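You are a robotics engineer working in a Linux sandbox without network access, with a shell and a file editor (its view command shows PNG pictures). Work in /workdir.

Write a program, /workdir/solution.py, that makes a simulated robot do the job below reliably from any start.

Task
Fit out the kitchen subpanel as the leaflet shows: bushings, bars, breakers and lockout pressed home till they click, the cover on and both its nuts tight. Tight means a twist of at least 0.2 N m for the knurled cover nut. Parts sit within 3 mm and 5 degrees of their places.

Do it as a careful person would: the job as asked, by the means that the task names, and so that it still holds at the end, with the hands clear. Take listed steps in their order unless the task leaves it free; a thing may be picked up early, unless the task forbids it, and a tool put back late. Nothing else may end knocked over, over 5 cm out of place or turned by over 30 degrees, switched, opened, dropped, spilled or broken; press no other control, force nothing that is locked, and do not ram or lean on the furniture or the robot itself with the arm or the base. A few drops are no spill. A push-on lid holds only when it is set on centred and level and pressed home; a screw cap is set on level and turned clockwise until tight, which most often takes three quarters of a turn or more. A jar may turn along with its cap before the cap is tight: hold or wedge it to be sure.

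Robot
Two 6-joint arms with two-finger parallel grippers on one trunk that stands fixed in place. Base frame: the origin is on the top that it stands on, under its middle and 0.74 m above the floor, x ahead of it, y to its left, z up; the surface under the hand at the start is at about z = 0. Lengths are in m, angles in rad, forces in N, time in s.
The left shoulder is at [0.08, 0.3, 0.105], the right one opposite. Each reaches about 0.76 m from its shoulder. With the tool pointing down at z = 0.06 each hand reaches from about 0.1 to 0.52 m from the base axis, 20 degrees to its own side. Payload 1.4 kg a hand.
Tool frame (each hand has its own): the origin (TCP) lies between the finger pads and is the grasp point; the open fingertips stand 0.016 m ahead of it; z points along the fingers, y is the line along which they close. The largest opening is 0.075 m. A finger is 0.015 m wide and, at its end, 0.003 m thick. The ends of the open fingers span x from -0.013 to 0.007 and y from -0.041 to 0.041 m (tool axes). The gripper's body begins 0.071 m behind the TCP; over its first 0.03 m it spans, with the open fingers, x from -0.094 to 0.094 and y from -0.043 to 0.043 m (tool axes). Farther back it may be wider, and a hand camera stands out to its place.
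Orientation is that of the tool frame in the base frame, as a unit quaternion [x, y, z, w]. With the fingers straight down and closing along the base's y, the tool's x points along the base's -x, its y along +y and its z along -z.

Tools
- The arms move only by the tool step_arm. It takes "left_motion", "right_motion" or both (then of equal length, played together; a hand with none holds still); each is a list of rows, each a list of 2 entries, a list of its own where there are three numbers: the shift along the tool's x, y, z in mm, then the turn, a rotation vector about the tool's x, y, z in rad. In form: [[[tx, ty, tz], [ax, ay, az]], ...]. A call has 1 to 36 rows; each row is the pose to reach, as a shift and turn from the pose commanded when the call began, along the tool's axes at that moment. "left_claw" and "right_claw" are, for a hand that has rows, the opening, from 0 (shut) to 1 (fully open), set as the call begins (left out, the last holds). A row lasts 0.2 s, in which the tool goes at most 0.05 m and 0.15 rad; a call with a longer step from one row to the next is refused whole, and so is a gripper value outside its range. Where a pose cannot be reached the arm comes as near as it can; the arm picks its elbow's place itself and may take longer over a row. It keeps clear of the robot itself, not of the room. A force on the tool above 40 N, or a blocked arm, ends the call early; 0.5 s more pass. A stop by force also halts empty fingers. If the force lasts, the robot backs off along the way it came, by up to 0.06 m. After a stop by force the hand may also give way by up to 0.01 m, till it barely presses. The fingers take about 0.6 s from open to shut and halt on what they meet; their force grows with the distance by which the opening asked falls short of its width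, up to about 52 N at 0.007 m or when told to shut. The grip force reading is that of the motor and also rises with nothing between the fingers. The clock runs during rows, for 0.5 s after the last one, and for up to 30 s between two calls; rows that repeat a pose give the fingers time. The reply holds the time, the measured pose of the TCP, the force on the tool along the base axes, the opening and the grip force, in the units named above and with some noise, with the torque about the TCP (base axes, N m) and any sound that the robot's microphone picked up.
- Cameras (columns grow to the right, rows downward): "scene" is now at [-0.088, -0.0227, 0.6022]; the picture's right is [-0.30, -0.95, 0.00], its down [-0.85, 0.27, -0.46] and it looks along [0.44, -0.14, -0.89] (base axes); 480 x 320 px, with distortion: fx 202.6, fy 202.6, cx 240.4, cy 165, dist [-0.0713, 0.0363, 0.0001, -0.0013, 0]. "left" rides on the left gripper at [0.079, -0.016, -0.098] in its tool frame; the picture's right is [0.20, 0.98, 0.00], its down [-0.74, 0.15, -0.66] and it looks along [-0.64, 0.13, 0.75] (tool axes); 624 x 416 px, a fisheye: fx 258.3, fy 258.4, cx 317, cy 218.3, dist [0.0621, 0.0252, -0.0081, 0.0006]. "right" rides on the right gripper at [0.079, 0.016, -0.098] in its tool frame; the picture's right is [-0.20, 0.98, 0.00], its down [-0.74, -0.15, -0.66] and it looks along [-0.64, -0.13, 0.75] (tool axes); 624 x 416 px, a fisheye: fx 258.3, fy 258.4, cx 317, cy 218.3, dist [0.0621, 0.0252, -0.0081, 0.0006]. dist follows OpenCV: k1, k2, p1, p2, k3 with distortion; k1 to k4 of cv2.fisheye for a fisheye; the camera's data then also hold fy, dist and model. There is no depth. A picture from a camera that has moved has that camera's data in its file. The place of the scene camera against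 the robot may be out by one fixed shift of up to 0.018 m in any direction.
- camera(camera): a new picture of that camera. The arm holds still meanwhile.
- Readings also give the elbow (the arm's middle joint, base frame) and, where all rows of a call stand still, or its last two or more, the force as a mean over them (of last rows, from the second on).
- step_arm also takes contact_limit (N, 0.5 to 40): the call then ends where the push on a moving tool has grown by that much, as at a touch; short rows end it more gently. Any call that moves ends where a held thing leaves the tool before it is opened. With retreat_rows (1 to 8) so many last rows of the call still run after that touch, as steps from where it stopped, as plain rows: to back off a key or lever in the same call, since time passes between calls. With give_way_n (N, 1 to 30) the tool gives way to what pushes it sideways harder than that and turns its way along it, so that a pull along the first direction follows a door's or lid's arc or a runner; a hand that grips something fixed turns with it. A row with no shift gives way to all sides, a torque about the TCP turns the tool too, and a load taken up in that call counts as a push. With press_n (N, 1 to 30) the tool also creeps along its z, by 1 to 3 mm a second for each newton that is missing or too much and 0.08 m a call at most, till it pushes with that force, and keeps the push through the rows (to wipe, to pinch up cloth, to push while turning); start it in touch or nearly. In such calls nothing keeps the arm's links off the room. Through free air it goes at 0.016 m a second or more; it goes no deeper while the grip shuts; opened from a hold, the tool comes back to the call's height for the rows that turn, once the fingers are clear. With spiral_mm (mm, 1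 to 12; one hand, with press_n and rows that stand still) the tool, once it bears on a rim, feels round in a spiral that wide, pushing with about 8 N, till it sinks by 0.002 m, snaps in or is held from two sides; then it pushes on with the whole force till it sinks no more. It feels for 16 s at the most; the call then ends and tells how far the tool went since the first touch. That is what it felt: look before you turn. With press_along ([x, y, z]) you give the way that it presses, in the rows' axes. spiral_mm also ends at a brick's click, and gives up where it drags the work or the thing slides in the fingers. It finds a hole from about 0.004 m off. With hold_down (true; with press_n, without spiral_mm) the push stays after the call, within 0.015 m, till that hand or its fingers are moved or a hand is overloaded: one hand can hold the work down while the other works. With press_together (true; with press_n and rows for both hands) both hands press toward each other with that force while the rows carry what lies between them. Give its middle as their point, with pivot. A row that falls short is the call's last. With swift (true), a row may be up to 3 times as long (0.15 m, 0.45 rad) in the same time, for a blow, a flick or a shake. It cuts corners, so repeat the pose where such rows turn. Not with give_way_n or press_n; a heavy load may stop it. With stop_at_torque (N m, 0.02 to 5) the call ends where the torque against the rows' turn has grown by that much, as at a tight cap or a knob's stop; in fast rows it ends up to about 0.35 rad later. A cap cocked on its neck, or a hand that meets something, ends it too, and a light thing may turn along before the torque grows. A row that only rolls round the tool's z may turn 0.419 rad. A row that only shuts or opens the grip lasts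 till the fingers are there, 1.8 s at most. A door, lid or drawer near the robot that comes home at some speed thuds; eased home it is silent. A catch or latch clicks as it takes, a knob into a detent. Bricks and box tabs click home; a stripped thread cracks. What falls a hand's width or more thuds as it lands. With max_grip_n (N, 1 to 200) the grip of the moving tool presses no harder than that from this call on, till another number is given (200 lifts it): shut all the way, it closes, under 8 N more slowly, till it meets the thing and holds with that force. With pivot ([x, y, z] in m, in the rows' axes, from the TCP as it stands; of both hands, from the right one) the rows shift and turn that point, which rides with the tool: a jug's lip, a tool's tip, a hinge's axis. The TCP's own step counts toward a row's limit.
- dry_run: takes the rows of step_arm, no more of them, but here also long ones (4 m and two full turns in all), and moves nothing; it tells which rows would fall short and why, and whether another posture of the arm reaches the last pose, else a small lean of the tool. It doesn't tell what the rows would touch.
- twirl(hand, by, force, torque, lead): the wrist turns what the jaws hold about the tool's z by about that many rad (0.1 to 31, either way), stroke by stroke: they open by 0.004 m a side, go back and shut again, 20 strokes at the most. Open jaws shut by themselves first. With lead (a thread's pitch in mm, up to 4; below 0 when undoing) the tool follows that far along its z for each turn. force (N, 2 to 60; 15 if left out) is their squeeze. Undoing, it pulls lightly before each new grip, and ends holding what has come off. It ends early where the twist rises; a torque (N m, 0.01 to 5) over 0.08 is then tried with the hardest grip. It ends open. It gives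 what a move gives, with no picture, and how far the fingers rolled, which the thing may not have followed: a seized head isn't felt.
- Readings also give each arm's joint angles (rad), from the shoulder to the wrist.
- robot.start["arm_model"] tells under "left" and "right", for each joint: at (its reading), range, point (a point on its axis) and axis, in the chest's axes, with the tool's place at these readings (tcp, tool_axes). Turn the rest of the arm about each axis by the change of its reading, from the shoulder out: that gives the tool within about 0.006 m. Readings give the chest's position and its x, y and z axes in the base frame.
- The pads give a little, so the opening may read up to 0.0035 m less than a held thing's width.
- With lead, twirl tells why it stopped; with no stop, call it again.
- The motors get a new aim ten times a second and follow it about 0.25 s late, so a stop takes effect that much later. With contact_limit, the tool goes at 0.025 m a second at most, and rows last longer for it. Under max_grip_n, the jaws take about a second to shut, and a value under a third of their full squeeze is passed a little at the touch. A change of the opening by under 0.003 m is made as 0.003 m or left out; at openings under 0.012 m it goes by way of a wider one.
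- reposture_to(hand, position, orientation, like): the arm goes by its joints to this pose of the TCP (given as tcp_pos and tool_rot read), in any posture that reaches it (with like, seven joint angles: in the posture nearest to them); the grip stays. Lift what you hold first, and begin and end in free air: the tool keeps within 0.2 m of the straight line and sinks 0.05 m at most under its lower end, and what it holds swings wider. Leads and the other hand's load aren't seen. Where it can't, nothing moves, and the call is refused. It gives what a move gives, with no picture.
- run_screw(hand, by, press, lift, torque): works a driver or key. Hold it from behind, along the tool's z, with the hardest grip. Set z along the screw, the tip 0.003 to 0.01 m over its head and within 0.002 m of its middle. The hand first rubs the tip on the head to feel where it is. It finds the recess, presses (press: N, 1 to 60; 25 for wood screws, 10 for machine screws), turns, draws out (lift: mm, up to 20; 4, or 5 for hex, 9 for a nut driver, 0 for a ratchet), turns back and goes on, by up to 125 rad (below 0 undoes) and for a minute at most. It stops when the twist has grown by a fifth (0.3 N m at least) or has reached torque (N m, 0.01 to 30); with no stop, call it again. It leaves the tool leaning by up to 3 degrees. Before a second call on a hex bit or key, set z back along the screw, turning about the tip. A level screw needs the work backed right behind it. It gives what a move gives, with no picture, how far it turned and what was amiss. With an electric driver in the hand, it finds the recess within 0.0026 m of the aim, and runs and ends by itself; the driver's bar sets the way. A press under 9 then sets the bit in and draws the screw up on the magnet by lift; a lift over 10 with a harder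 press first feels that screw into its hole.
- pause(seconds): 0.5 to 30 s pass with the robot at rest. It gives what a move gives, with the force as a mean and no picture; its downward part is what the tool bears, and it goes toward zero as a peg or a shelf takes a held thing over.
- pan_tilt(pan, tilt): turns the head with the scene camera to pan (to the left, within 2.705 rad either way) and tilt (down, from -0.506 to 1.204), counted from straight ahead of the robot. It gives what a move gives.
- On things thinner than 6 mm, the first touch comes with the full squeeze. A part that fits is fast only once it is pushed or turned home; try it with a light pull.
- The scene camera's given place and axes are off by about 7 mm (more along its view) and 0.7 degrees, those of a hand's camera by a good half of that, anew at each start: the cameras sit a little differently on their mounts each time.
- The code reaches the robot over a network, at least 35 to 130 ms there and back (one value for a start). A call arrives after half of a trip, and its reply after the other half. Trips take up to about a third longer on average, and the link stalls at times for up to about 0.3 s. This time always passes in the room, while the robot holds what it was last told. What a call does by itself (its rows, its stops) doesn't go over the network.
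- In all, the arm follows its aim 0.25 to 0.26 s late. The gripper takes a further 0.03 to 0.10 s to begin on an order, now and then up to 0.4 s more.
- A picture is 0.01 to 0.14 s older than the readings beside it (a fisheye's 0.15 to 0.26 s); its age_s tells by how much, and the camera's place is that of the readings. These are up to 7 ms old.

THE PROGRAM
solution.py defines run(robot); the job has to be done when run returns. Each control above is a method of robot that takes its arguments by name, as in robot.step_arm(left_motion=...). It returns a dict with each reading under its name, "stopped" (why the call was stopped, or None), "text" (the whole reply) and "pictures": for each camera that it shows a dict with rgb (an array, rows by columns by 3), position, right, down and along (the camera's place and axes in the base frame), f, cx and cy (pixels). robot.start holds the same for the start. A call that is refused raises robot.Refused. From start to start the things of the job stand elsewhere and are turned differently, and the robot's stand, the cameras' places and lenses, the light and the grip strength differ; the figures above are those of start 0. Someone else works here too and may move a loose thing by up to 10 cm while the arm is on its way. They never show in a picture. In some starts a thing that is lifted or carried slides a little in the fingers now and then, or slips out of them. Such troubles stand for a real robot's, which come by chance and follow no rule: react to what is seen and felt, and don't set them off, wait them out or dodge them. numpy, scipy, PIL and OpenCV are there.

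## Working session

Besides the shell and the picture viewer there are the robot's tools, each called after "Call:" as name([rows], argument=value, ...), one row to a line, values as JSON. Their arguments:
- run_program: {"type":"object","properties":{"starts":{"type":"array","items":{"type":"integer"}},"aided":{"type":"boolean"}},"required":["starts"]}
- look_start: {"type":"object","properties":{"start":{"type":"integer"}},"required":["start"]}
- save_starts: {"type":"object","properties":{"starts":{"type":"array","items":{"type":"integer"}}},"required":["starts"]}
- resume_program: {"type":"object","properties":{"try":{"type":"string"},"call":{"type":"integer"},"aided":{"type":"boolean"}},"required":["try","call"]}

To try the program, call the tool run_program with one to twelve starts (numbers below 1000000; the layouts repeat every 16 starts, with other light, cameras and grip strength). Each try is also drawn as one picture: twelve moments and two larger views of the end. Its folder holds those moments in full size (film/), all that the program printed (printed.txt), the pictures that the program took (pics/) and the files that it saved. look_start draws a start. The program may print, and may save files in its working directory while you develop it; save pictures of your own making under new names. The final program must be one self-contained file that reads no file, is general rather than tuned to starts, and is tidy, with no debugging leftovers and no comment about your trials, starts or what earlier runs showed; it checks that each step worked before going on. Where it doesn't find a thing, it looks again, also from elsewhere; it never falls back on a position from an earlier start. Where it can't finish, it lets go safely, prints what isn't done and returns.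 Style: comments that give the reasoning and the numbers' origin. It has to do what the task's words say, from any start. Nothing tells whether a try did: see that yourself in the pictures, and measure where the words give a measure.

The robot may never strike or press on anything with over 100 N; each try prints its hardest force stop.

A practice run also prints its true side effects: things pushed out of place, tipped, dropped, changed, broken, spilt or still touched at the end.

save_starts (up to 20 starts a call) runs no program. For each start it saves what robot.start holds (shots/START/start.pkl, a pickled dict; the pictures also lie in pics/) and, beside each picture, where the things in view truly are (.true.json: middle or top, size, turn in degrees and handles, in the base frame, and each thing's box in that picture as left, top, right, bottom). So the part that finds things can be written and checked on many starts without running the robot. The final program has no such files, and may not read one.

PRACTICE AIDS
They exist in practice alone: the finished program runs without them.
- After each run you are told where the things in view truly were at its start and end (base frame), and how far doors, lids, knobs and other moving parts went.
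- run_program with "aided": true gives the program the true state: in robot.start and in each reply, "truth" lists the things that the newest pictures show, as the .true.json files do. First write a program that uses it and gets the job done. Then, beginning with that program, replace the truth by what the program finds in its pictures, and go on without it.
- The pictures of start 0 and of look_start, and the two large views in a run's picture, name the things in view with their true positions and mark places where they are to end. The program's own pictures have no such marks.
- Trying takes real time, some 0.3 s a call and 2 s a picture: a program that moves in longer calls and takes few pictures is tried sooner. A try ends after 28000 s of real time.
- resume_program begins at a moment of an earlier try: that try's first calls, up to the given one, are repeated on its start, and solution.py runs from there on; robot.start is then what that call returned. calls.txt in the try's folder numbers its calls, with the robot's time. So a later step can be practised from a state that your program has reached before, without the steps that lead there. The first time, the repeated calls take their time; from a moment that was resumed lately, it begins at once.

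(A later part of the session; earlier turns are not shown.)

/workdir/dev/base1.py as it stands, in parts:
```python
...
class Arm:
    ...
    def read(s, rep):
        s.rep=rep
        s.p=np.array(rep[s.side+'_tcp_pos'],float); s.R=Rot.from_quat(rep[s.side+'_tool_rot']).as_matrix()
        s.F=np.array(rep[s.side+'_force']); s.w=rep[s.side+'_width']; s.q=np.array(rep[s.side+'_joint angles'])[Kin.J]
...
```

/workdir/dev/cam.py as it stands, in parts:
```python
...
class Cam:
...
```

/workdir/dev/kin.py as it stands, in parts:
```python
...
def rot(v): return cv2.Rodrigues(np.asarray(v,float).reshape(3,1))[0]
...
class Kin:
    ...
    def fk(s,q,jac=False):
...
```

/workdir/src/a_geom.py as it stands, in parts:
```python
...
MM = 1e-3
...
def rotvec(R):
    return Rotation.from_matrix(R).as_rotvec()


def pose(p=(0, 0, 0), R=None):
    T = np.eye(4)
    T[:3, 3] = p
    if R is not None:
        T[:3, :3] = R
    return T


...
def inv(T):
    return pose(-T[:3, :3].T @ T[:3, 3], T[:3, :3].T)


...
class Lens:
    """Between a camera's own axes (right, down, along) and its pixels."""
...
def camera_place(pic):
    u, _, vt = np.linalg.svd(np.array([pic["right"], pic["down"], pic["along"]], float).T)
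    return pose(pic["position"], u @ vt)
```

View /workdir/tmp/a.png

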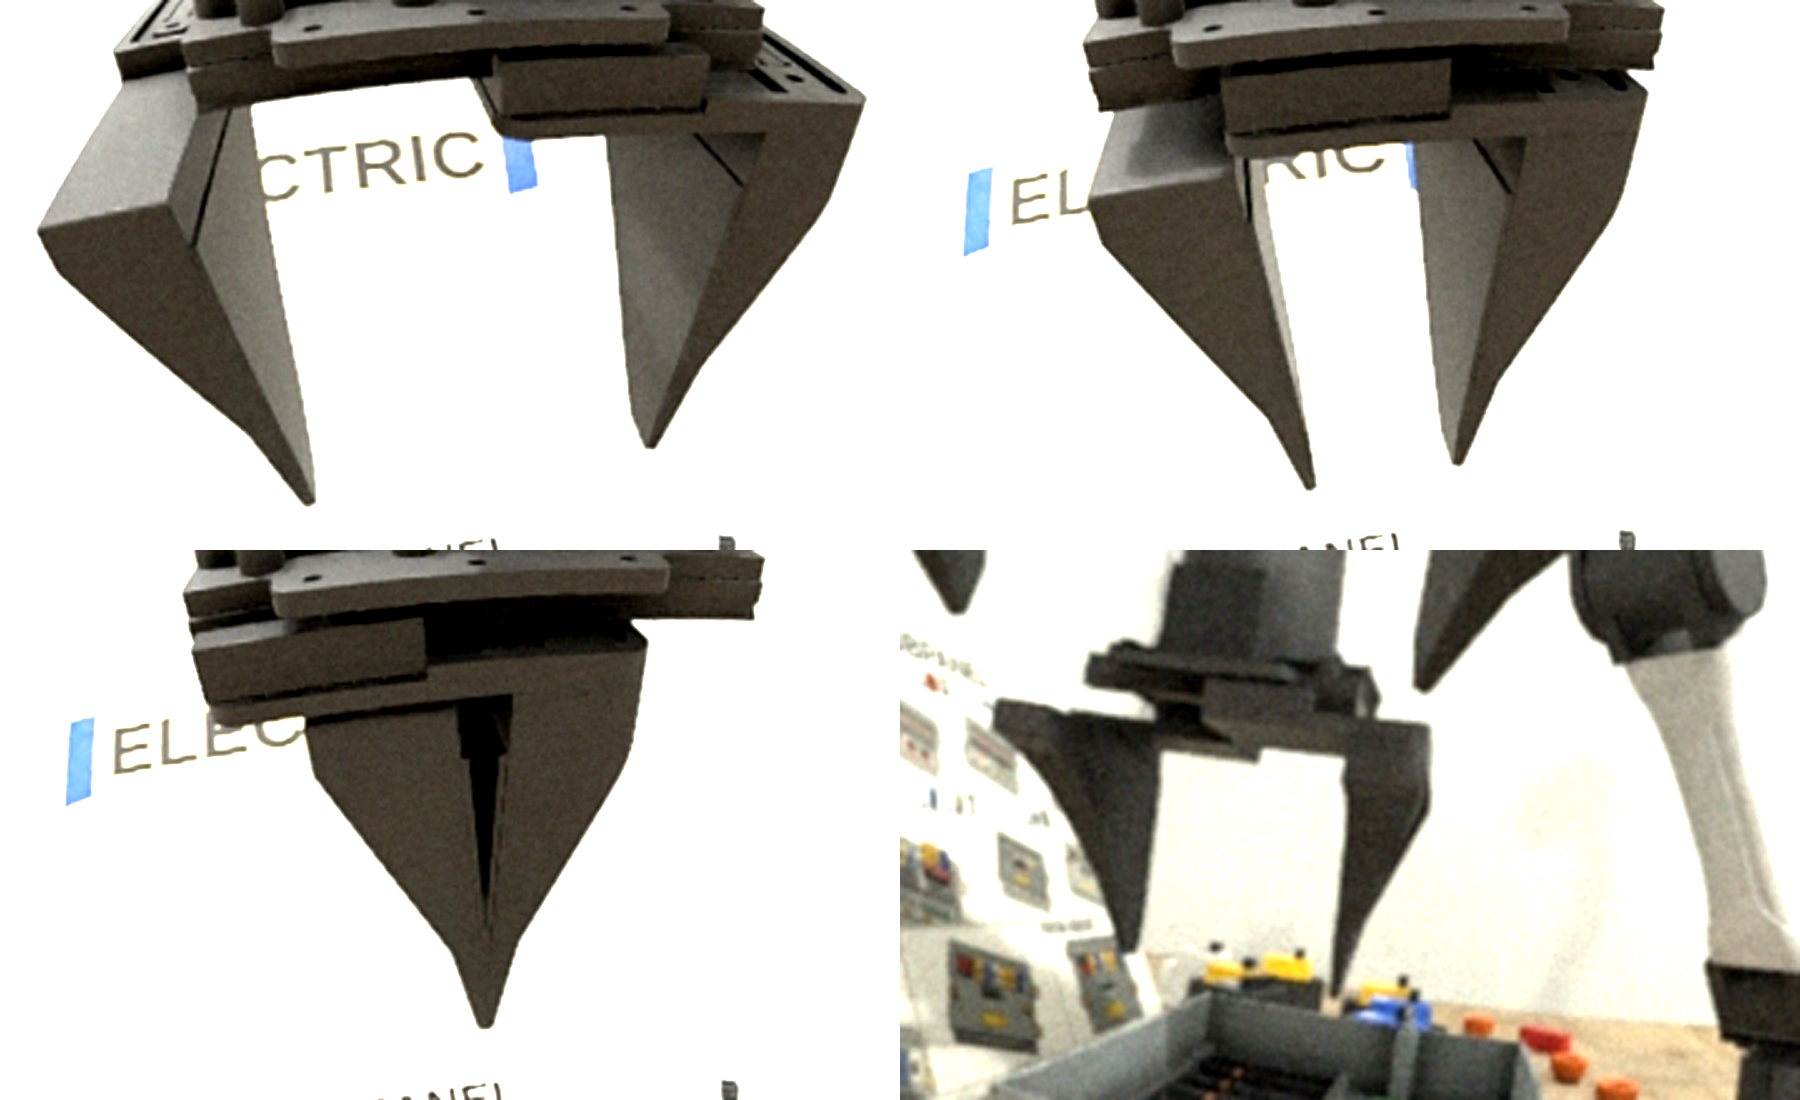

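```bash
cd /workdir; cat > tmp/t.py <<'EOF'
import pickle,sys
exec(open('src/a_geom.py').read())
np.set_printoptions(suppress=True,linewidth=170)
log=pickle.load(open('runs/006_start0/log.pkl','rb'))
e=log[13]; lens=Lens(e['pic']); M=inv(pose(e['p'],e['R']))@camera_place(e['pic']); print(M.round(4))
M[:3,3]+=np.array([4.7,-0.9,-5.3])*MM
def ray(u,v):
    u=(u%900+0.5)/2.5-0.5+110; v=(v%550+0.5)/2.5-0.5+40
    return M[:3,:3]@lens.ray(np.array([623-u,415-v]))
W=[0.0751,0.0301,0]
def T(name,s,*pts):
    A=np.zeros((3,3));b=np.zeros(3)
    for p,w in zip(pts,W):
        if p is None: continue
        d=ray(*p);Q=np.eye(3)-np.outer(d,d);A+=Q;b+=Q@(M[:3,3]-[0,s*w/2,0])
    print(name,(np.linalg.solve(A,b)*1000).round(1))
def onpad(name,s,p,y=0):
    d=ray(*p); o=M[:3,3]; t=(s*(W[0]/2+y*MM)-o[1])/d[1]; print(name,((o+t*d)*1000).round(1))
T('L tip',1,(309,505),(1311,490),(482,1028)); T('R tip',-1,(651,448),(1458,465),(489,1028))
T('L knee',1,(248,435),(1268,417),(453,956)); T('R knee',-1,(700,364),(1498,381),(520,938))
T('L out',1,(60,272),(1103,245),(316,773)); T('R out',-1,(829,202),(1619,212),(629,763))
T('L out2',1,(38,232),(1090,199),None); T('R out2',-1,(866,97),(1647,93),(648,640))
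T('L in',1,(167,204),(1234,172),None); T('L in2',1,(193,246),(1248,218),None)
T('R in',-1,(743,186),(1511,195),(507,752)); T('R in2',-1,(767,132),(1527,138),(513,696))
T('R heel',-1,(633,416),(1449,440),None)
onpad('R heel',-1,(633,416)); onpad('R back',-1,(607,137)); onpad('R back2',-1,(620,280)); onpad('R front',-1,(743,186));onpad('R front2',-1,(690,340)); onpad('R tip',-1,(648,448))
EOF
python3 tmp/t.py
```

```text
[[-0.2044 -0.7377 -0.6434  0.0786]
 [ 0.9789 -0.1543 -0.1341  0.0155]
 [-0.0003 -0.6572  0.7537 -0.0969]
 [ 0.      0.      0.      1.    ]]
L tip [ 7.2  0.9 14.3]
R tip [ 7.4 -1.  14.6]
L knee [  8.3   6.2 -12.8]
R knee [  5.7  -7.4 -10.3]
L out [  7.6  23.2 -53.8]
R out [  7.1 -22.8 -48.5]
L out2 [  6.4  23.8 -60.2]
R out2 [  6.8 -22.9 -68.3]
L in [  7.1   4.3 -60.8]
L in2 [  4.9   3.6 -52.1]
R in [  7.6  -3.7 -53. ]
R in2 [  9.8  -3.8 -63.3]
R heel [-6.6 -3.2 22.3]
R heel [ -2.5 -37.6  14.7]
R back [-40.6 -37.6 -37. ]
R back2 [-22.5 -37.6 -10.2]
R front [ 12.5 -37.6 -56.1]
R front2 [ 10.3 -37.6 -22.5]
R tip [  7.5 -37.6  14.3]
```

```bash
cd /workdir; cat > tmp/t.py <<'EOF'
import sys; sys.path.insert(0,'/workdir/dev')
from cam import *; from kin import *
import pickle
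from scipy.optimize import least_squares
np.set_printoptions(suppress=True,linewidth=170)
log=pickle.load(open('runs/006_start0/log.pkl','rb'))
for e in log[:6]:
    c=Cam(e['pic']); print((e['R'].T@(c.p-e['p'])*1000).round(1),rotvec(e['R'].T@c.R).round(4), (c.p*1000).round(1),(e['p']*1000).round(1))
log=pickle.load(open('runs/005_start0/log.pkl','rb')); CT=pickle.load(open('tmp/geo.pkl','rb'))[2]
st=pickle.load(open('shots/0/start.pkl','rb')); K={s:Kin(st,s) for s in ('left','right')}
cams=[Cam(e['pic']) for e in log]
def torque(k,q):
    p,Rr,J=k.fk(q,True); g=p-Rr[:,2]*0.12-Rr[:,0]*0.04
    return -(J[:3]+np.cross(J[3:].T,g-p).T)[2]
TQ=[torque(K[e['side']],e['q']) for e in log]
def pred(x,i,sag):
    e=log[i];c=cams[i];k=K[e['side']];o=x[:18] if e['side']=='right' else x[18:36]
    d=o[:6]+sag*o[12:18]*TQ[i]
    p0,R0=k.fk(e['q']);p1,R1=k.fk(e['q']+d); D=R1@R0.T
    return p1+D@(c.p-p0)+R1@o[6:9],R1@rot(o[9:12])@R0.T@c.R
for sag in (0,1):
    def res(x,full=False):
        out=np.array([np.r_[(CT[i][:3,3]-pred(x,i,sag)[0])*1000,np.degrees(rotvec(CT[i][:3,:3]@pred(x,i,sag)[1].T))] for i in range(len(log))])
        if full: return out
        pw=np.tile([1/0.03]*6+[1/0.003]*3+[1/0.007]*3+[1/0.2]*6,2)
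        return np.r_[(out/[0.5,0.5,0.5,0.1,0.1,0.1]).ravel(),x*pw]
    s=least_squares(res,np.zeros(36),loss='soft_l1'); x=s.x; o=res(x,True)
    for a in (x[:18],x[18:]): print('dq',np.degrees(a[:6]).round(2),'mount',(a[6:9]*1000).round(1),np.degrees(a[9:12]).round(2),'sag',a[12:].round(3))
    print('rms',o[:32].std(0).round(2),o[32:].std(0).round(2),o[:32].mean(0).round(2))
EOF
OMP_NUM_THREADS=1 python3 tmp/t.py
```

```text
[ 77.8  15.7 -97.6] [-0.5137 -0.6325  1.6909] [ 280.5 -184.6  239.1] [ 358.8 -199.3  141.8]
[ 77.8  15.9 -97.4] [-0.5144 -0.633   1.6915] [ 280.6 -184.   239.1] [ 358.9 -199.2  142. ]
[ 77.7  16.  -97.3] [-0.5136 -0.6339  1.692 ] [ 280.6 -184.5  239. ] [ 358.8 -199.6  141.9]
[ 77.6  15.7 -97.5] [-0.5134 -0.6329  1.6911] [ 280.6 -184.6  239.3] [ 358.7 -199.8  142.1]
[ 77.6  15.7 -97.7] [-0.5144 -0.6326  1.6917] [ 280.8 -184.2  239.5] [ 358.8 -199.7  142.1]
[ 78.4  15.6 -97.2] [-0.5139 -0.6337  1.6903] [ 294.9 -233.6  285.9] [ 419.2 -248.6  298.5]
dq [-0.03 -0.35  0.13 -0.31 -0.23 -1.26] mount [ 7.1 -1.  -5.4] [ 0.14 -0.09 -0.05] sag [0. 0. 0. 0. 0. 0.]
dq [ 0.38 -1.08  1.58 -1.91  0.37  0.21] mount [-2.1  2.4  1.7] [-0.09  0.02 -0.08] sag [0. 0. 0. 0. 0. 0.]
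rms [1.07 1.62 0.61 0.2  0.14 0.13] [0.56 1.82 0.83 0.32 0.32 0.21] [-0.81  0.43 -0.08 -0.   -0.08  0.02]
dq [-0.02 -0.68  1.23 -0.37 -0.25 -1.25] mount [ 7.2 -1.1 -5.2] [ 0.14 -0.07 -0.05] sag [ 0.     0.017 -0.078  0.189  0.537  0.006]
dq [ 0.43 -1.88  0.51 -1.74  0.46  0.25] mount [-2.8  2.8  3.4] [ 0.05 -0.01 -0.09] sag [-0.     0.027  0.069  0.042  0.061  0.001]
rms [0.99 1.7  0.38 0.16 0.09 0.12] [0.6  1.63 0.91 0.24 0.2  0.2 ] [-0.72  0.39 -0.04 -0.02 -0.07  0.02]
```

```bash
cd /workdir; ls -la . src dev runs; cat src/a_geom.py
```

```text
.:
total 44
drwxr-xr-x  9 agent agent 4096 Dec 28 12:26 .
drwxr-xr-x 22 root  root  4096 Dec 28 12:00 ..
drwxr-xr-x  2 agent agent 4096 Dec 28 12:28 dev
drwxr-xr-x  2 agent agent 4096 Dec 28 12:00 pics
drwxr-xr-x  7 agent agent 4096 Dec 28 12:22 runs
drwxr-xr-x 18 agent agent 4096 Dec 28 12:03 shots
-rw-r--r--  1 agent agent 5643 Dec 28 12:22 solution.py
drwxr-xr-x  2 agent agent 4096 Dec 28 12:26 src
drwxr-xr-x  3 agent agent 4096 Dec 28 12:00 start0
drwxr-xr-x  2 agent agent 4096 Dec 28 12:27 tmp

dev:
total 84
drwxr-xr-x 2 agent agent 4096 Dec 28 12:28 .
drwxr-xr-x 9 agent agent 4096 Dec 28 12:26 ..
-rw-r--r-- 1 agent agent 2157 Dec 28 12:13 ba.py
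-rw-r--r-- 1 agent agent 1809 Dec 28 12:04 base0.py
-rw-r--r-- 1 agent agent 2296 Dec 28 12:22 base1.py
-rw-r--r-- 1 agent agent 1802 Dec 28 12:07 cam.py
-rw-r--r-- 1 agent agent  693 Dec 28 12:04 e1.py
-rw-r--r-- 1 agent agent  451 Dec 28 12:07 e2.py
-rw-r--r-- 1 agent agent 2092 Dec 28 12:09 e3.py
-rw-r--r-- 1 agent agent 1754 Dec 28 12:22 e4.py
-rw-r--r-- 1 agent agent 5513 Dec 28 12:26 fitgeo.py
-rw-r--r-- 1 agent agent 4495 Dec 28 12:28 fitgeo2.py
-rw-r--r-- 1 agent agent  852 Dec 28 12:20 geo.py
-rw-r--r-- 1 agent agent 1593 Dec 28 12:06 kin.py
-rw-r--r-- 1 agent agent 2951 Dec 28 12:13 sfm.py
-rw-r--r-- 1 agent agent 6362 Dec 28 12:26 shapes_dev.py
-rw-r--r-- 1 agent agent  861 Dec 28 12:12 show.py
-rw-r--r-- 1 agent agent  696 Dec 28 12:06 tile.py

runs:
total 28
drwxr-xr-x 7 agent agent 4096 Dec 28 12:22 .
drwxr-xr-x 9 agent agent 4096 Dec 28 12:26 ..
drwxr-xr-x 3 agent agent 4096 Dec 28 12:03 002_start1
drwxr-xr-x 4 agent agent 4096 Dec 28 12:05 003_start0
drwxr-xr-x 4 agent agent 4096 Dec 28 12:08 004_start0
drwxr-xr-x 4 agent agent 4096 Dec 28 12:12 005_start0
drwxr-xr-x 4 agent agent 4096 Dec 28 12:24 006_start0

src:
total 12
drwxr-xr-x 2 agent agent 4096 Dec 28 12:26 .
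drwxr-xr-x 9 agent agent 4096 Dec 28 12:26 ..
-rw-r--r-- 1 agent agent 4032 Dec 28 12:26 a_geom.py
import itertools

import cv2
import numpy as np
from scipy.spatial.transform import Rotation

MM = 1e-3
DEG = np.pi / 180
UP = np.array([0.0, 0.0, 1.0])


# ----------------------------------------------------------------------------
# Poses: 4 x 4 matrices.  A "twist" is a shift and a rotation vector.
# ----------------------------------------------------------------------------

def rot(v):
    return cv2.Rodrigues(np.asarray(v, float).reshape(3, 1))[0]


def rotvec(R):
    return Rotation.from_matrix(R).as_rotvec()


def pose(p=(0, 0, 0), R=None):
    T = np.eye(4)
    T[:3, 3] = p
    if R is not None:
        T[:3, :3] = R
    return T


def flat(x, y, yaw=0.0, z=0.0):
    """The pose of a thing that stands upright."""
    return pose((x, y, z), rot(UP * yaw))


def inv(T):
    return pose(-T[:3, :3].T @ T[:3, 3], T[:3, :3].T)


def apply(T, X):
    return np.asarray(X, float) @ T[:3, :3].T + T[:3, 3]


def moved(T, twist):
    """T shifted and turned along and about its own axes."""
    return T @ pose(twist[:3], rot(twist[3:]))


def twist_to(A, B):
    """The twist that moves A to B."""
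    D = inv(A) @ B
    return np.r_[D[:3, 3], rotvec(D[:3, :3])]


def shifted(T, d):
    """T shifted along the outer frame's axes."""
    return pose(T[:3, 3] + d, T[:3, :3])


def raised(T, h):
    return shifted(T, UP * h)


def blend(A, B, f):
    return moved(A, f * twist_to(A, B))


def yaw_of(T):
    return np.arctan2(T[1, 0] - T[0, 1], T[0, 0] + T[1, 1])


def tilt_of(T):
    return np.arccos(np.clip(T[2, 2], -1, 1))


def wrap(a, period=2 * np.pi):
    return (a + period / 2) % period - period / 2


def unit(v):
    return v / (np.linalg.norm(v, axis=-1, keepdims=True) + 1e-12)


def norm(v):
    return float(np.linalg.norm(v))


def hand_down(yaw, lean=(0.0, 0.0)):
    """The tool's axes: fingers down, the camera looking toward `yaw`, then the
    fingertips swung by the angle |lean| toward the level direction `lean`."""
    return rot((lean[1], -lean[0], 0)) @ rot(UP * yaw) @ np.diag([-1.0, 1.0, -1.0])


class Lens:
    """Between a camera's own axes (right, down, along) and its pixels."""

    def __init__(self, pic):
        self.f = np.array([pic["f"], pic.get("fy", pic["f"])], float)
        self.c = np.array([pic["cx"], pic["cy"]], float)
        self.k = np.array(pic["dist"], float)
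        self.fisheye = pic["model"] == "fisheye"
        self.size = pic["rgb"].shape[1::-1]

    def _stretch(self, t):
        k, t2 = self.k, t * t
        return 1 + t2 * (k[0] + t2 * (k[1] + t2 * (k[2] + t2 * k[3])))

    def _distort(self, xy):
        k, x, y = self.k, xy[..., 0], xy[..., 1]
        r2 = x * x + y * y
        g = 1 + r2 * (k[0] + r2 * (k[1] + r2 * k[4]))
        return np.stack([x * g + 2 * k[2] * x * y + k[3] * (r2 + 2 * x * x),
                         y * g + 2 * k[3] * x * y + k[2] * (r2 + 2 * y * y)], -1)

    def pixel(self, X):
        if not self.fisheye:
            return self._distort(X[..., :2] / np.maximum(X[..., 2:], 1e-3)) * self.f + self.c
        r = np.hypot(X[..., 0], X[..., 1]) + 1e-12
        t = np.arctan2(r, X[..., 2])
        return X[..., :2] * (t * self._stretch(t) / r)[..., None] * self.f + self.c

    def ray(self, uv):
        d = (np.asarray(uv, float) - self.c) / self.f
        if not self.fisheye:
            xy = d
            for _ in range(12):
                xy = xy + d - self._distort(xy)
            return unit(np.concatenate([xy, np.ones_like(xy[..., :1])], -1))
        r = np.hypot(d[..., 0], d[..., 1]) + 1e-12
        t = r
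        for _ in range(8):
            t = r / self._stretch(t)
        return np.concatenate([d * (np.sin(t) / r)[..., None], np.cos(t)[..., None]], -1)

    def slope(self, X):
        """d pixel / d X, n x 2 x 3."""
        uv = self.pixel(X)
        return np.stack([(self.pixel(X + 1e-6 * e) - uv) / 1e-6 for e in np.eye(3)], -1)


def camera_place(pic):
    u, _, vt = np.linalg.svd(np.array([pic["right"], pic["down"], pic["along"]], float).T)
    return pose(pic["position"], u @ vt)
```

```bash
cd /workdir; cat dev/shapes_dev.py; cat dev/kin.py; cat dev/base1.py
```

```text
# colours as the hand cameras show upward faces (sRGB)
COL=dict(wood=(135,115,88),grey=(105,108,105),black=(45,44,41),dark=(30,24,16),copper=(140,75,38),white=(180,178,168),green=(32,110,48),
 yellow=(185,150,15),blue=(35,70,145),orange=(185,85,28),red=(160,42,35),steel=(135,135,130),brass=(150,105,30),label=(190,165,20))
def block(colour,x0,x1,y0,y1,z0,z1,w=1.0): return ('b',colour,np.array([x0,y0,z0])*MM,np.array([x1,y1,z1])*MM,w)
def disc(colour,x,y,r,z0,z1,w=1.0): return ('c',colour,np.array([x-r,y-r,z0])*MM,np.array([x+r,y+r,z1])*MM,w)
def tint(rgb):
    l=np.log(np.asarray(rgb,np.float32)+12)
    return np.stack([l.mean(-1),1.5*(l[...,0]-l[...,1]),1.2*((l[...,0]+l[...,1])/2-l[...,2])],-1)
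SIDE=np.array([-0.4,0,0])
class Shape:
    def __init__(s,solids,step=2.5*MM,counts=None):
        s.round=np.array([a[0]=='c' for a in solids]); s.tint=tint([COL[a[1]] for a in solids]); s.lo=np.array([a[2] for a in solids]); s.hi=np.array([a[3] for a in solids]); s.trust=np.array([a[4] for a in solids])
        P=[];D=[];K=[];s.counts=[];ci=iter(counts) if counts else None
        def cnt(n):
            n=next(ci) if ci else n; s.counts.append(n); return n
        for k,(lo,hi) in enumerate(zip(s.lo,s.hi)):
            if s.trust[k]==0: continue
            thin=cnt(int(hi[2]-lo[2]<0.5*MM))
            if s.round[k]:
                r=(hi[0]-lo[0])/2; n=cnt(max(16,int(2*np.pi*r/step*1.3))); a=np.arange(n)*2*np.pi/n
                for z in (hi[2],) if thin else (lo[2],hi[2]):
                    P.append(np.c_[lo[0]+r+r*np.cos(a),lo[1]+r+r*np.sin(a),0*a+z]);D.append(np.c_[-np.sin(a),np.cos(a),0*a]);K.append(np.full(n,k))
                continue
            for ax in range(2 if thin else 3):
                n=cnt(int((hi[ax]-lo[ax]-2*MM)/step))
                if n<1: continue
                o=[i for i in range(3) if i!=ax]
                for u in (lo[o[0]],hi[o[0]]):
                    for v in (hi[o[1]],) if thin else (lo[o[1]],hi[o[1]]):
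                        p=np.zeros((n,3));p[:,o[0]]=u;p[:,o[1]]=v;p[:,ax]=lo[ax]+MM+(hi[ax]-lo[ax]-2*MM)*(np.arange(n)+0.5)/n
                        P.append(p);D.append(np.tile(np.eye(3)[ax],(n,1)));K.append(np.full(n,k))
        s.P=np.vstack(P);s.D=np.vstack(D);s.K=np.concatenate(K)
    def edges(s,eye):
        P=[s.P];D=[s.D];K=[s.K]
        for k in np.flatnonzero(s.round&(s.trust>0)):
            c=(s.lo[k]+s.hi[k])/2;r=(s.hi[k,0]-s.lo[k,0])/2;v=eye[:2]-c[:2];a=np.arctan2(v[1],v[0]);b=np.arccos(min(1,r/norm(v)))
            z=s.lo[k,2]+(s.hi[k,2]-s.lo[k,2])*np.array([0.2,0.4,0.6,0.8])
            for t in (a-b,a+b):
                P.append(np.c_[0*z+c[0]+r*np.cos(t),0*z+c[1]+r*np.sin(t),z]);D.append(np.tile(UP,(4,1)));K.append(np.full(4,k))
        return np.vstack(P),np.vstack(D),np.concatenate(K)
    def cast(s,o,d):
        """first hit of rays: distance, solid, face axis"""
        d=np.where(np.abs(d)<1e-9,1e-9,d)
        a=(s.lo-o)[None]/d[:,None];b=(s.hi-o)[None]/d[:,None];near=np.minimum(a,b);far=np.maximum(a,b)
        if s.round.any():
            c=((s.lo+s.hi)/2-o)[s.round,:2];r=(s.hi-s.lo)[s.round,0]/2
            A=(d[:,:2]**2).sum(1)[:,None];B=d[:,:2]@c.T;q=B*B-A*((c*c).sum(1)-r*r)
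            root=np.sqrt(np.maximum(q,0))
            near[:,s.round,:2]=np.where(q>0,(B-root)/A,np.inf)[...,None];far[:,s.round,:2]=((B+root)/A)[...,None]
        t=near.max(2);t=np.where((t<far.min(2))&(t>0),t,np.inf);k=t.argmin(1);i=np.arange(len(d))
        return t[i,k],k,near[i,k].argmax(1)
def sides(lens,scene,rays):
    """scene: list of (shape, T_cam_shape); returns depth, item, solid, face, tint"""
    n=len(rays);T=np.full(n,np.inf);I=np.full(n,-1);K=np.zeros(n,int);F=np.zeros(n,int);C=np.tile(tint(COL['wood']),(n,1))
    for i,(sh,Tc) in enumerate(scene):
        Ti=inv(Tc);c=apply(Tc,(sh.lo.min(0)+sh.hi.max(0))/2);R=norm(sh.hi.max(0)-sh.lo.min(0))/2
        m=np.flatnonzero(np.linalg.norm(np.cross(rays,c),axis=1)<R)
        if not len(m): continue
        t,k,f=sh.cast(Ti[:3,3],rays[m]@Ti[:3,:3].T);b=t<T[m];m=m[b]
        T[m]=t[b];I[m]=i;K[m]=k[b];F[m]=f[b];C[m]=sh.tint[k[b]]+(f[b]!=2)[:,None]*SIDE
    return T,I,K,F,C
def visible(lens,free,scene,i):
    sh,Tc=scene[i];P,D,K=sh.edges(inv(Tc)[:3,3]);idx=np.arange(len(P));X=apply(Tc,P);uv=lens.pixel(X)
    ok=(X[:,2]>0.01)&(uv>2).all(1)&(uv<np.array(lens.size)-3).all(1);ok[ok]=free[uv[ok,1].round().astype(int),uv[ok,0].round().astype(int)]
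    P,D,K,X,uv,idx=[a[ok] for a in (P,D,K,X,uv,idx)]
    t=lens.pixel(X+D@Tc[:3,:3].T*1e-4)-uv;fore=np.linalg.norm(t,axis=1)*np.linalg.norm(X,axis=1)/1e-4/lens.f[0];t=unit(t);N=np.c_[-t[:,1],t[:,0]];dist=np.linalg.norm(X,axis=1)
    a=sides(lens,scene,lens.ray(uv-0.3*N));b=sides(lens,scene,lens.ray(uv+0.3*N))
    own=lambda h:(h[1]==i)&(h[2]==K)&(np.abs(h[0]-dist)<3*MM)
    ok=(own(a)|own(b))&(np.minimum(a[0],b[0])>dist-3*MM)&(fore>0.3)
    a2=sides(lens,scene,lens.ray(uv-1.6*N));b2=sides(lens,scene,lens.ray(uv+1.6*N))
    diff=b[4]-a[4];ok&=(np.linalg.norm(diff,axis=1)>0.2)&(np.linalg.norm(b2[4]-a2[4]-diff,axis=1)<0.5*np.linalg.norm(diff,axis=1))
    return dict(P=P[ok],N=N[ok],diff=diff[ok],idx=idx[ok],w=sh.trust[K[ok]]*np.minimum(1,fore[ok]))
def find_edges(img,uv,N,diff,reach):
    s=np.arange(-reach-1.5,reach+1.6,0.5);Tn=np.c_[N[:,1],-N[:,0]]
    prof=0
    for o in (-1,0,1):
        m=(uv[:,None]+s[None,:,None]*N[:,None]+o*Tn[:,None]).astype(np.float32)
        prof=prof+cv2.remap(img,m[...,0],m[...,1],cv2.INTER_CUBIC,borderMode=cv2.BORDER_REPLICATE)/3
    size=np.linalg.norm(diff,axis=1)
    l=tint(np.maximum(prof,0));g=np.einsum('nsc,nc->ns',l[:,4:]-l[:,:-4],diff/size[:,None]);s=s[2:-2]
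    peak=(g[:,1:-1]>=g[:,:-2])&(g[:,1:-1]>g[:,2:])
    strength=np.clip(g[:,1:-1]/(0.45*size[:,None]),0,1)
    score=peak*strength*np.exp(-0.5*(s[1:-1]/reach)**2)
    j=score.argmax(1)+1;i=np.arange(len(uv))
    off=s[j]+0.25*(g[i,j-1]-g[i,j+1])/np.minimum(g[i,j-1]-2*g[i,j]+g[i,j+1],-1e-6)
    # in log the peak leans to the dark side: place the edge where the plain values pass halfway
    a=prof[i,np.maximum(j+2-3,0)];b=prof[i,np.minimum(j+2+3,prof.shape[1]-1)];d=b-a
    lin=np.einsum('nsc,nc->ns',prof[:,4:]-prof[:,:-4],d)
    win=np.maximum(lin-0.5*lin[i,j][:,None],0)*(np.abs(s[None]-s[j][:,None])<=1.6)
    off=(win*s).sum(1)/(win.sum(1)+1e-9)
    return off,np.where((score[i,j-1]>0.12)&(win.sum(1)>0),strength[i,j-1],0)
import numpy as np, cv2
from scipy.spatial.transform import Rotation as Rot
DOWN = np.diag([-1.0, 1.0, -1.0])
def rot(v): return cv2.Rodrigues(np.asarray(v,float).reshape(3,1))[0]
def rotvec(R): return Rot.from_matrix(R).as_rotvec()
def rz(a): return rot([0,0,a])
def ry(a): return rot([0,a,0])
def rx(a): return rot([a,0,0])
class Kin:
    J=[0,1,3,4,5,6]
    def __init__(s, start, side):
        m=start['arm_model'][side]; c=np.array(start['chest position'])
        s.at=np.array(m['at'])[s.J]; s.lim=np.array(m['range'])[s.J]
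        s.pt=np.array(m['point'])[s.J]+c; s.ax=np.array(m['axis'])[s.J]; s.ax/=np.linalg.norm(s.ax,axis=1)[:,None]
        s.tcp=np.array(m['tcp'])+c; s.R0=Rot.from_matrix(np.array(m['tool_axes']).T).as_matrix()
    def fk(s,q,jac=False):
        R=np.eye(3); t=np.zeros(3); A=[];P=[]
        for i in range(6):
            A.append(R@s.ax[i]); P.append(R@s.pt[i]+t)
            Ri=rot(s.ax[i]*(q[i]-s.at[i])); t=t+R@(s.pt[i]-Ri@s.pt[i]); R=R@Ri
        p=R@s.tcp+t; Rt=R@s.R0
        if not jac: return p,Rt
        A=np.array(A);P=np.array(P)
        return p,Rt,np.vstack([np.cross(A,p-P).T,A.T])
    def ik(s,p,R,q0=None):
        q=(s.at if q0 is None else np.array(q0)).copy()
        for it in range(60):
            pp,RR,J=s.fk(q,True)
            e=np.r_[p-pp,0.3*rotvec(R@RR.T)]; J[3:]*=0.3
            if np.linalg.norm(e)<1e-5: break
            d=np.linalg.solve(J.T@J+1e-5*np.eye(6),J.T@e); d*=min(1,0.4/np.abs(d).max()); q+=d
        margin=np.minimum(q-s.lim[:,0],s.lim[:,1]-q).min()
        return q,(margin if np.linalg.norm(e)<1e-4 else -9)
import pickle, os, time
LOG=[];MOV=[]
def save(): pickle.dump(LOG,open('log.pkl','wb')); pickle.dump(MOV,open('mov.pkl','wb'))
class Arm:
    def __init__(s, robot, side):
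        s.r=robot; s.side=side; s.K=Kin(robot.start if 'arm_model' in robot.start else pickle.load(open('/workdir/shots/0/start.pkl','rb')),side); s.read(robot.start); s.cp=s.p.copy(); s.cR=s.R.copy(); s.verbose=True
    def read(s, rep):
        s.rep=rep
        s.p=np.array(rep[s.side+'_tcp_pos'],float); s.R=Rot.from_quat(rep[s.side+'_tool_rot']).as_matrix()
        s.F=np.array(rep[s.side+'_force']); s.w=rep[s.side+'_width']; s.q=np.array(rep[s.side+'_joint angles'])[Kin.J]
    def go(s, p, R, claw=None, step=0.03, astep=0.12, hold=1, **kw):
        p=np.array(p,float)
        q,mg=s.K.ik(p,R,s.q)
        if mg<0.005: print('UNREACHABLE',p,mg); return None
        while True:
            d=s.cR.T@(p-s.cp); rv=Rot.from_matrix(s.cR.T@R).as_rotvec()
            n=max(1,int(np.ceil(max(np.linalg.norm(d)/step,np.linalg.norm(rv)/astep))))
            m=min(n,30)
            rows=[[list(d*1000*(i+1)/n),list(rv*(i+1)/n)] for i in range(m)]
            rows+= [rows[-1]]*hold
            a={s.side+'_motion':rows}
            if claw is not None: a[s.side+'_claw']=claw
            t0=time.time()
            rep=s.r.step_arm(**a,**kw); s.read(rep)
            s.cp=s.cp+s.cR@d*m/n; s.cR=s.cR@Rot.from_rotvec(rv*m/n).as_matrix()
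            MOV.append(dict(side=s.side,cp=s.cp.copy(),cR=s.cR.copy(),rep={k:v for k,v in rep.items() if k!='pictures'}))
            extra=[l for l in rep['text'].split('\n') if not any(l.startswith(x) for x in ('left_','right_','time','chest','head'))]
            if s.verbose: print(s.side,'cmd',s.cp.round(4),'err',((s.p-s.cp)*1000).round(1),'rot',np.degrees(Rot.from_matrix(s.R@s.cR.T).as_rotvec()).round(2),'F',s.F,'w',s.w,'stop',rep['stopped'],'t',rep['time'],extra)
            if rep['stopped'] or 'out of reach' in rep['text']: s.cp=s.p.copy(); s.cR=s.R.copy(); return rep
            if m==n: return rep
    def pic(s, name, cam=None):
        cam=cam or s.side
        rep=s.r.camera(camera=cam)
        LOG.append(dict(name=name,pic=rep['pictures'][cam],p=s.p.copy(),R=s.R.copy(),q=s.q.copy(),w=s.w,side=s.side,truth=rep.get('truth')))
        return rep['pictures'][cam]
```

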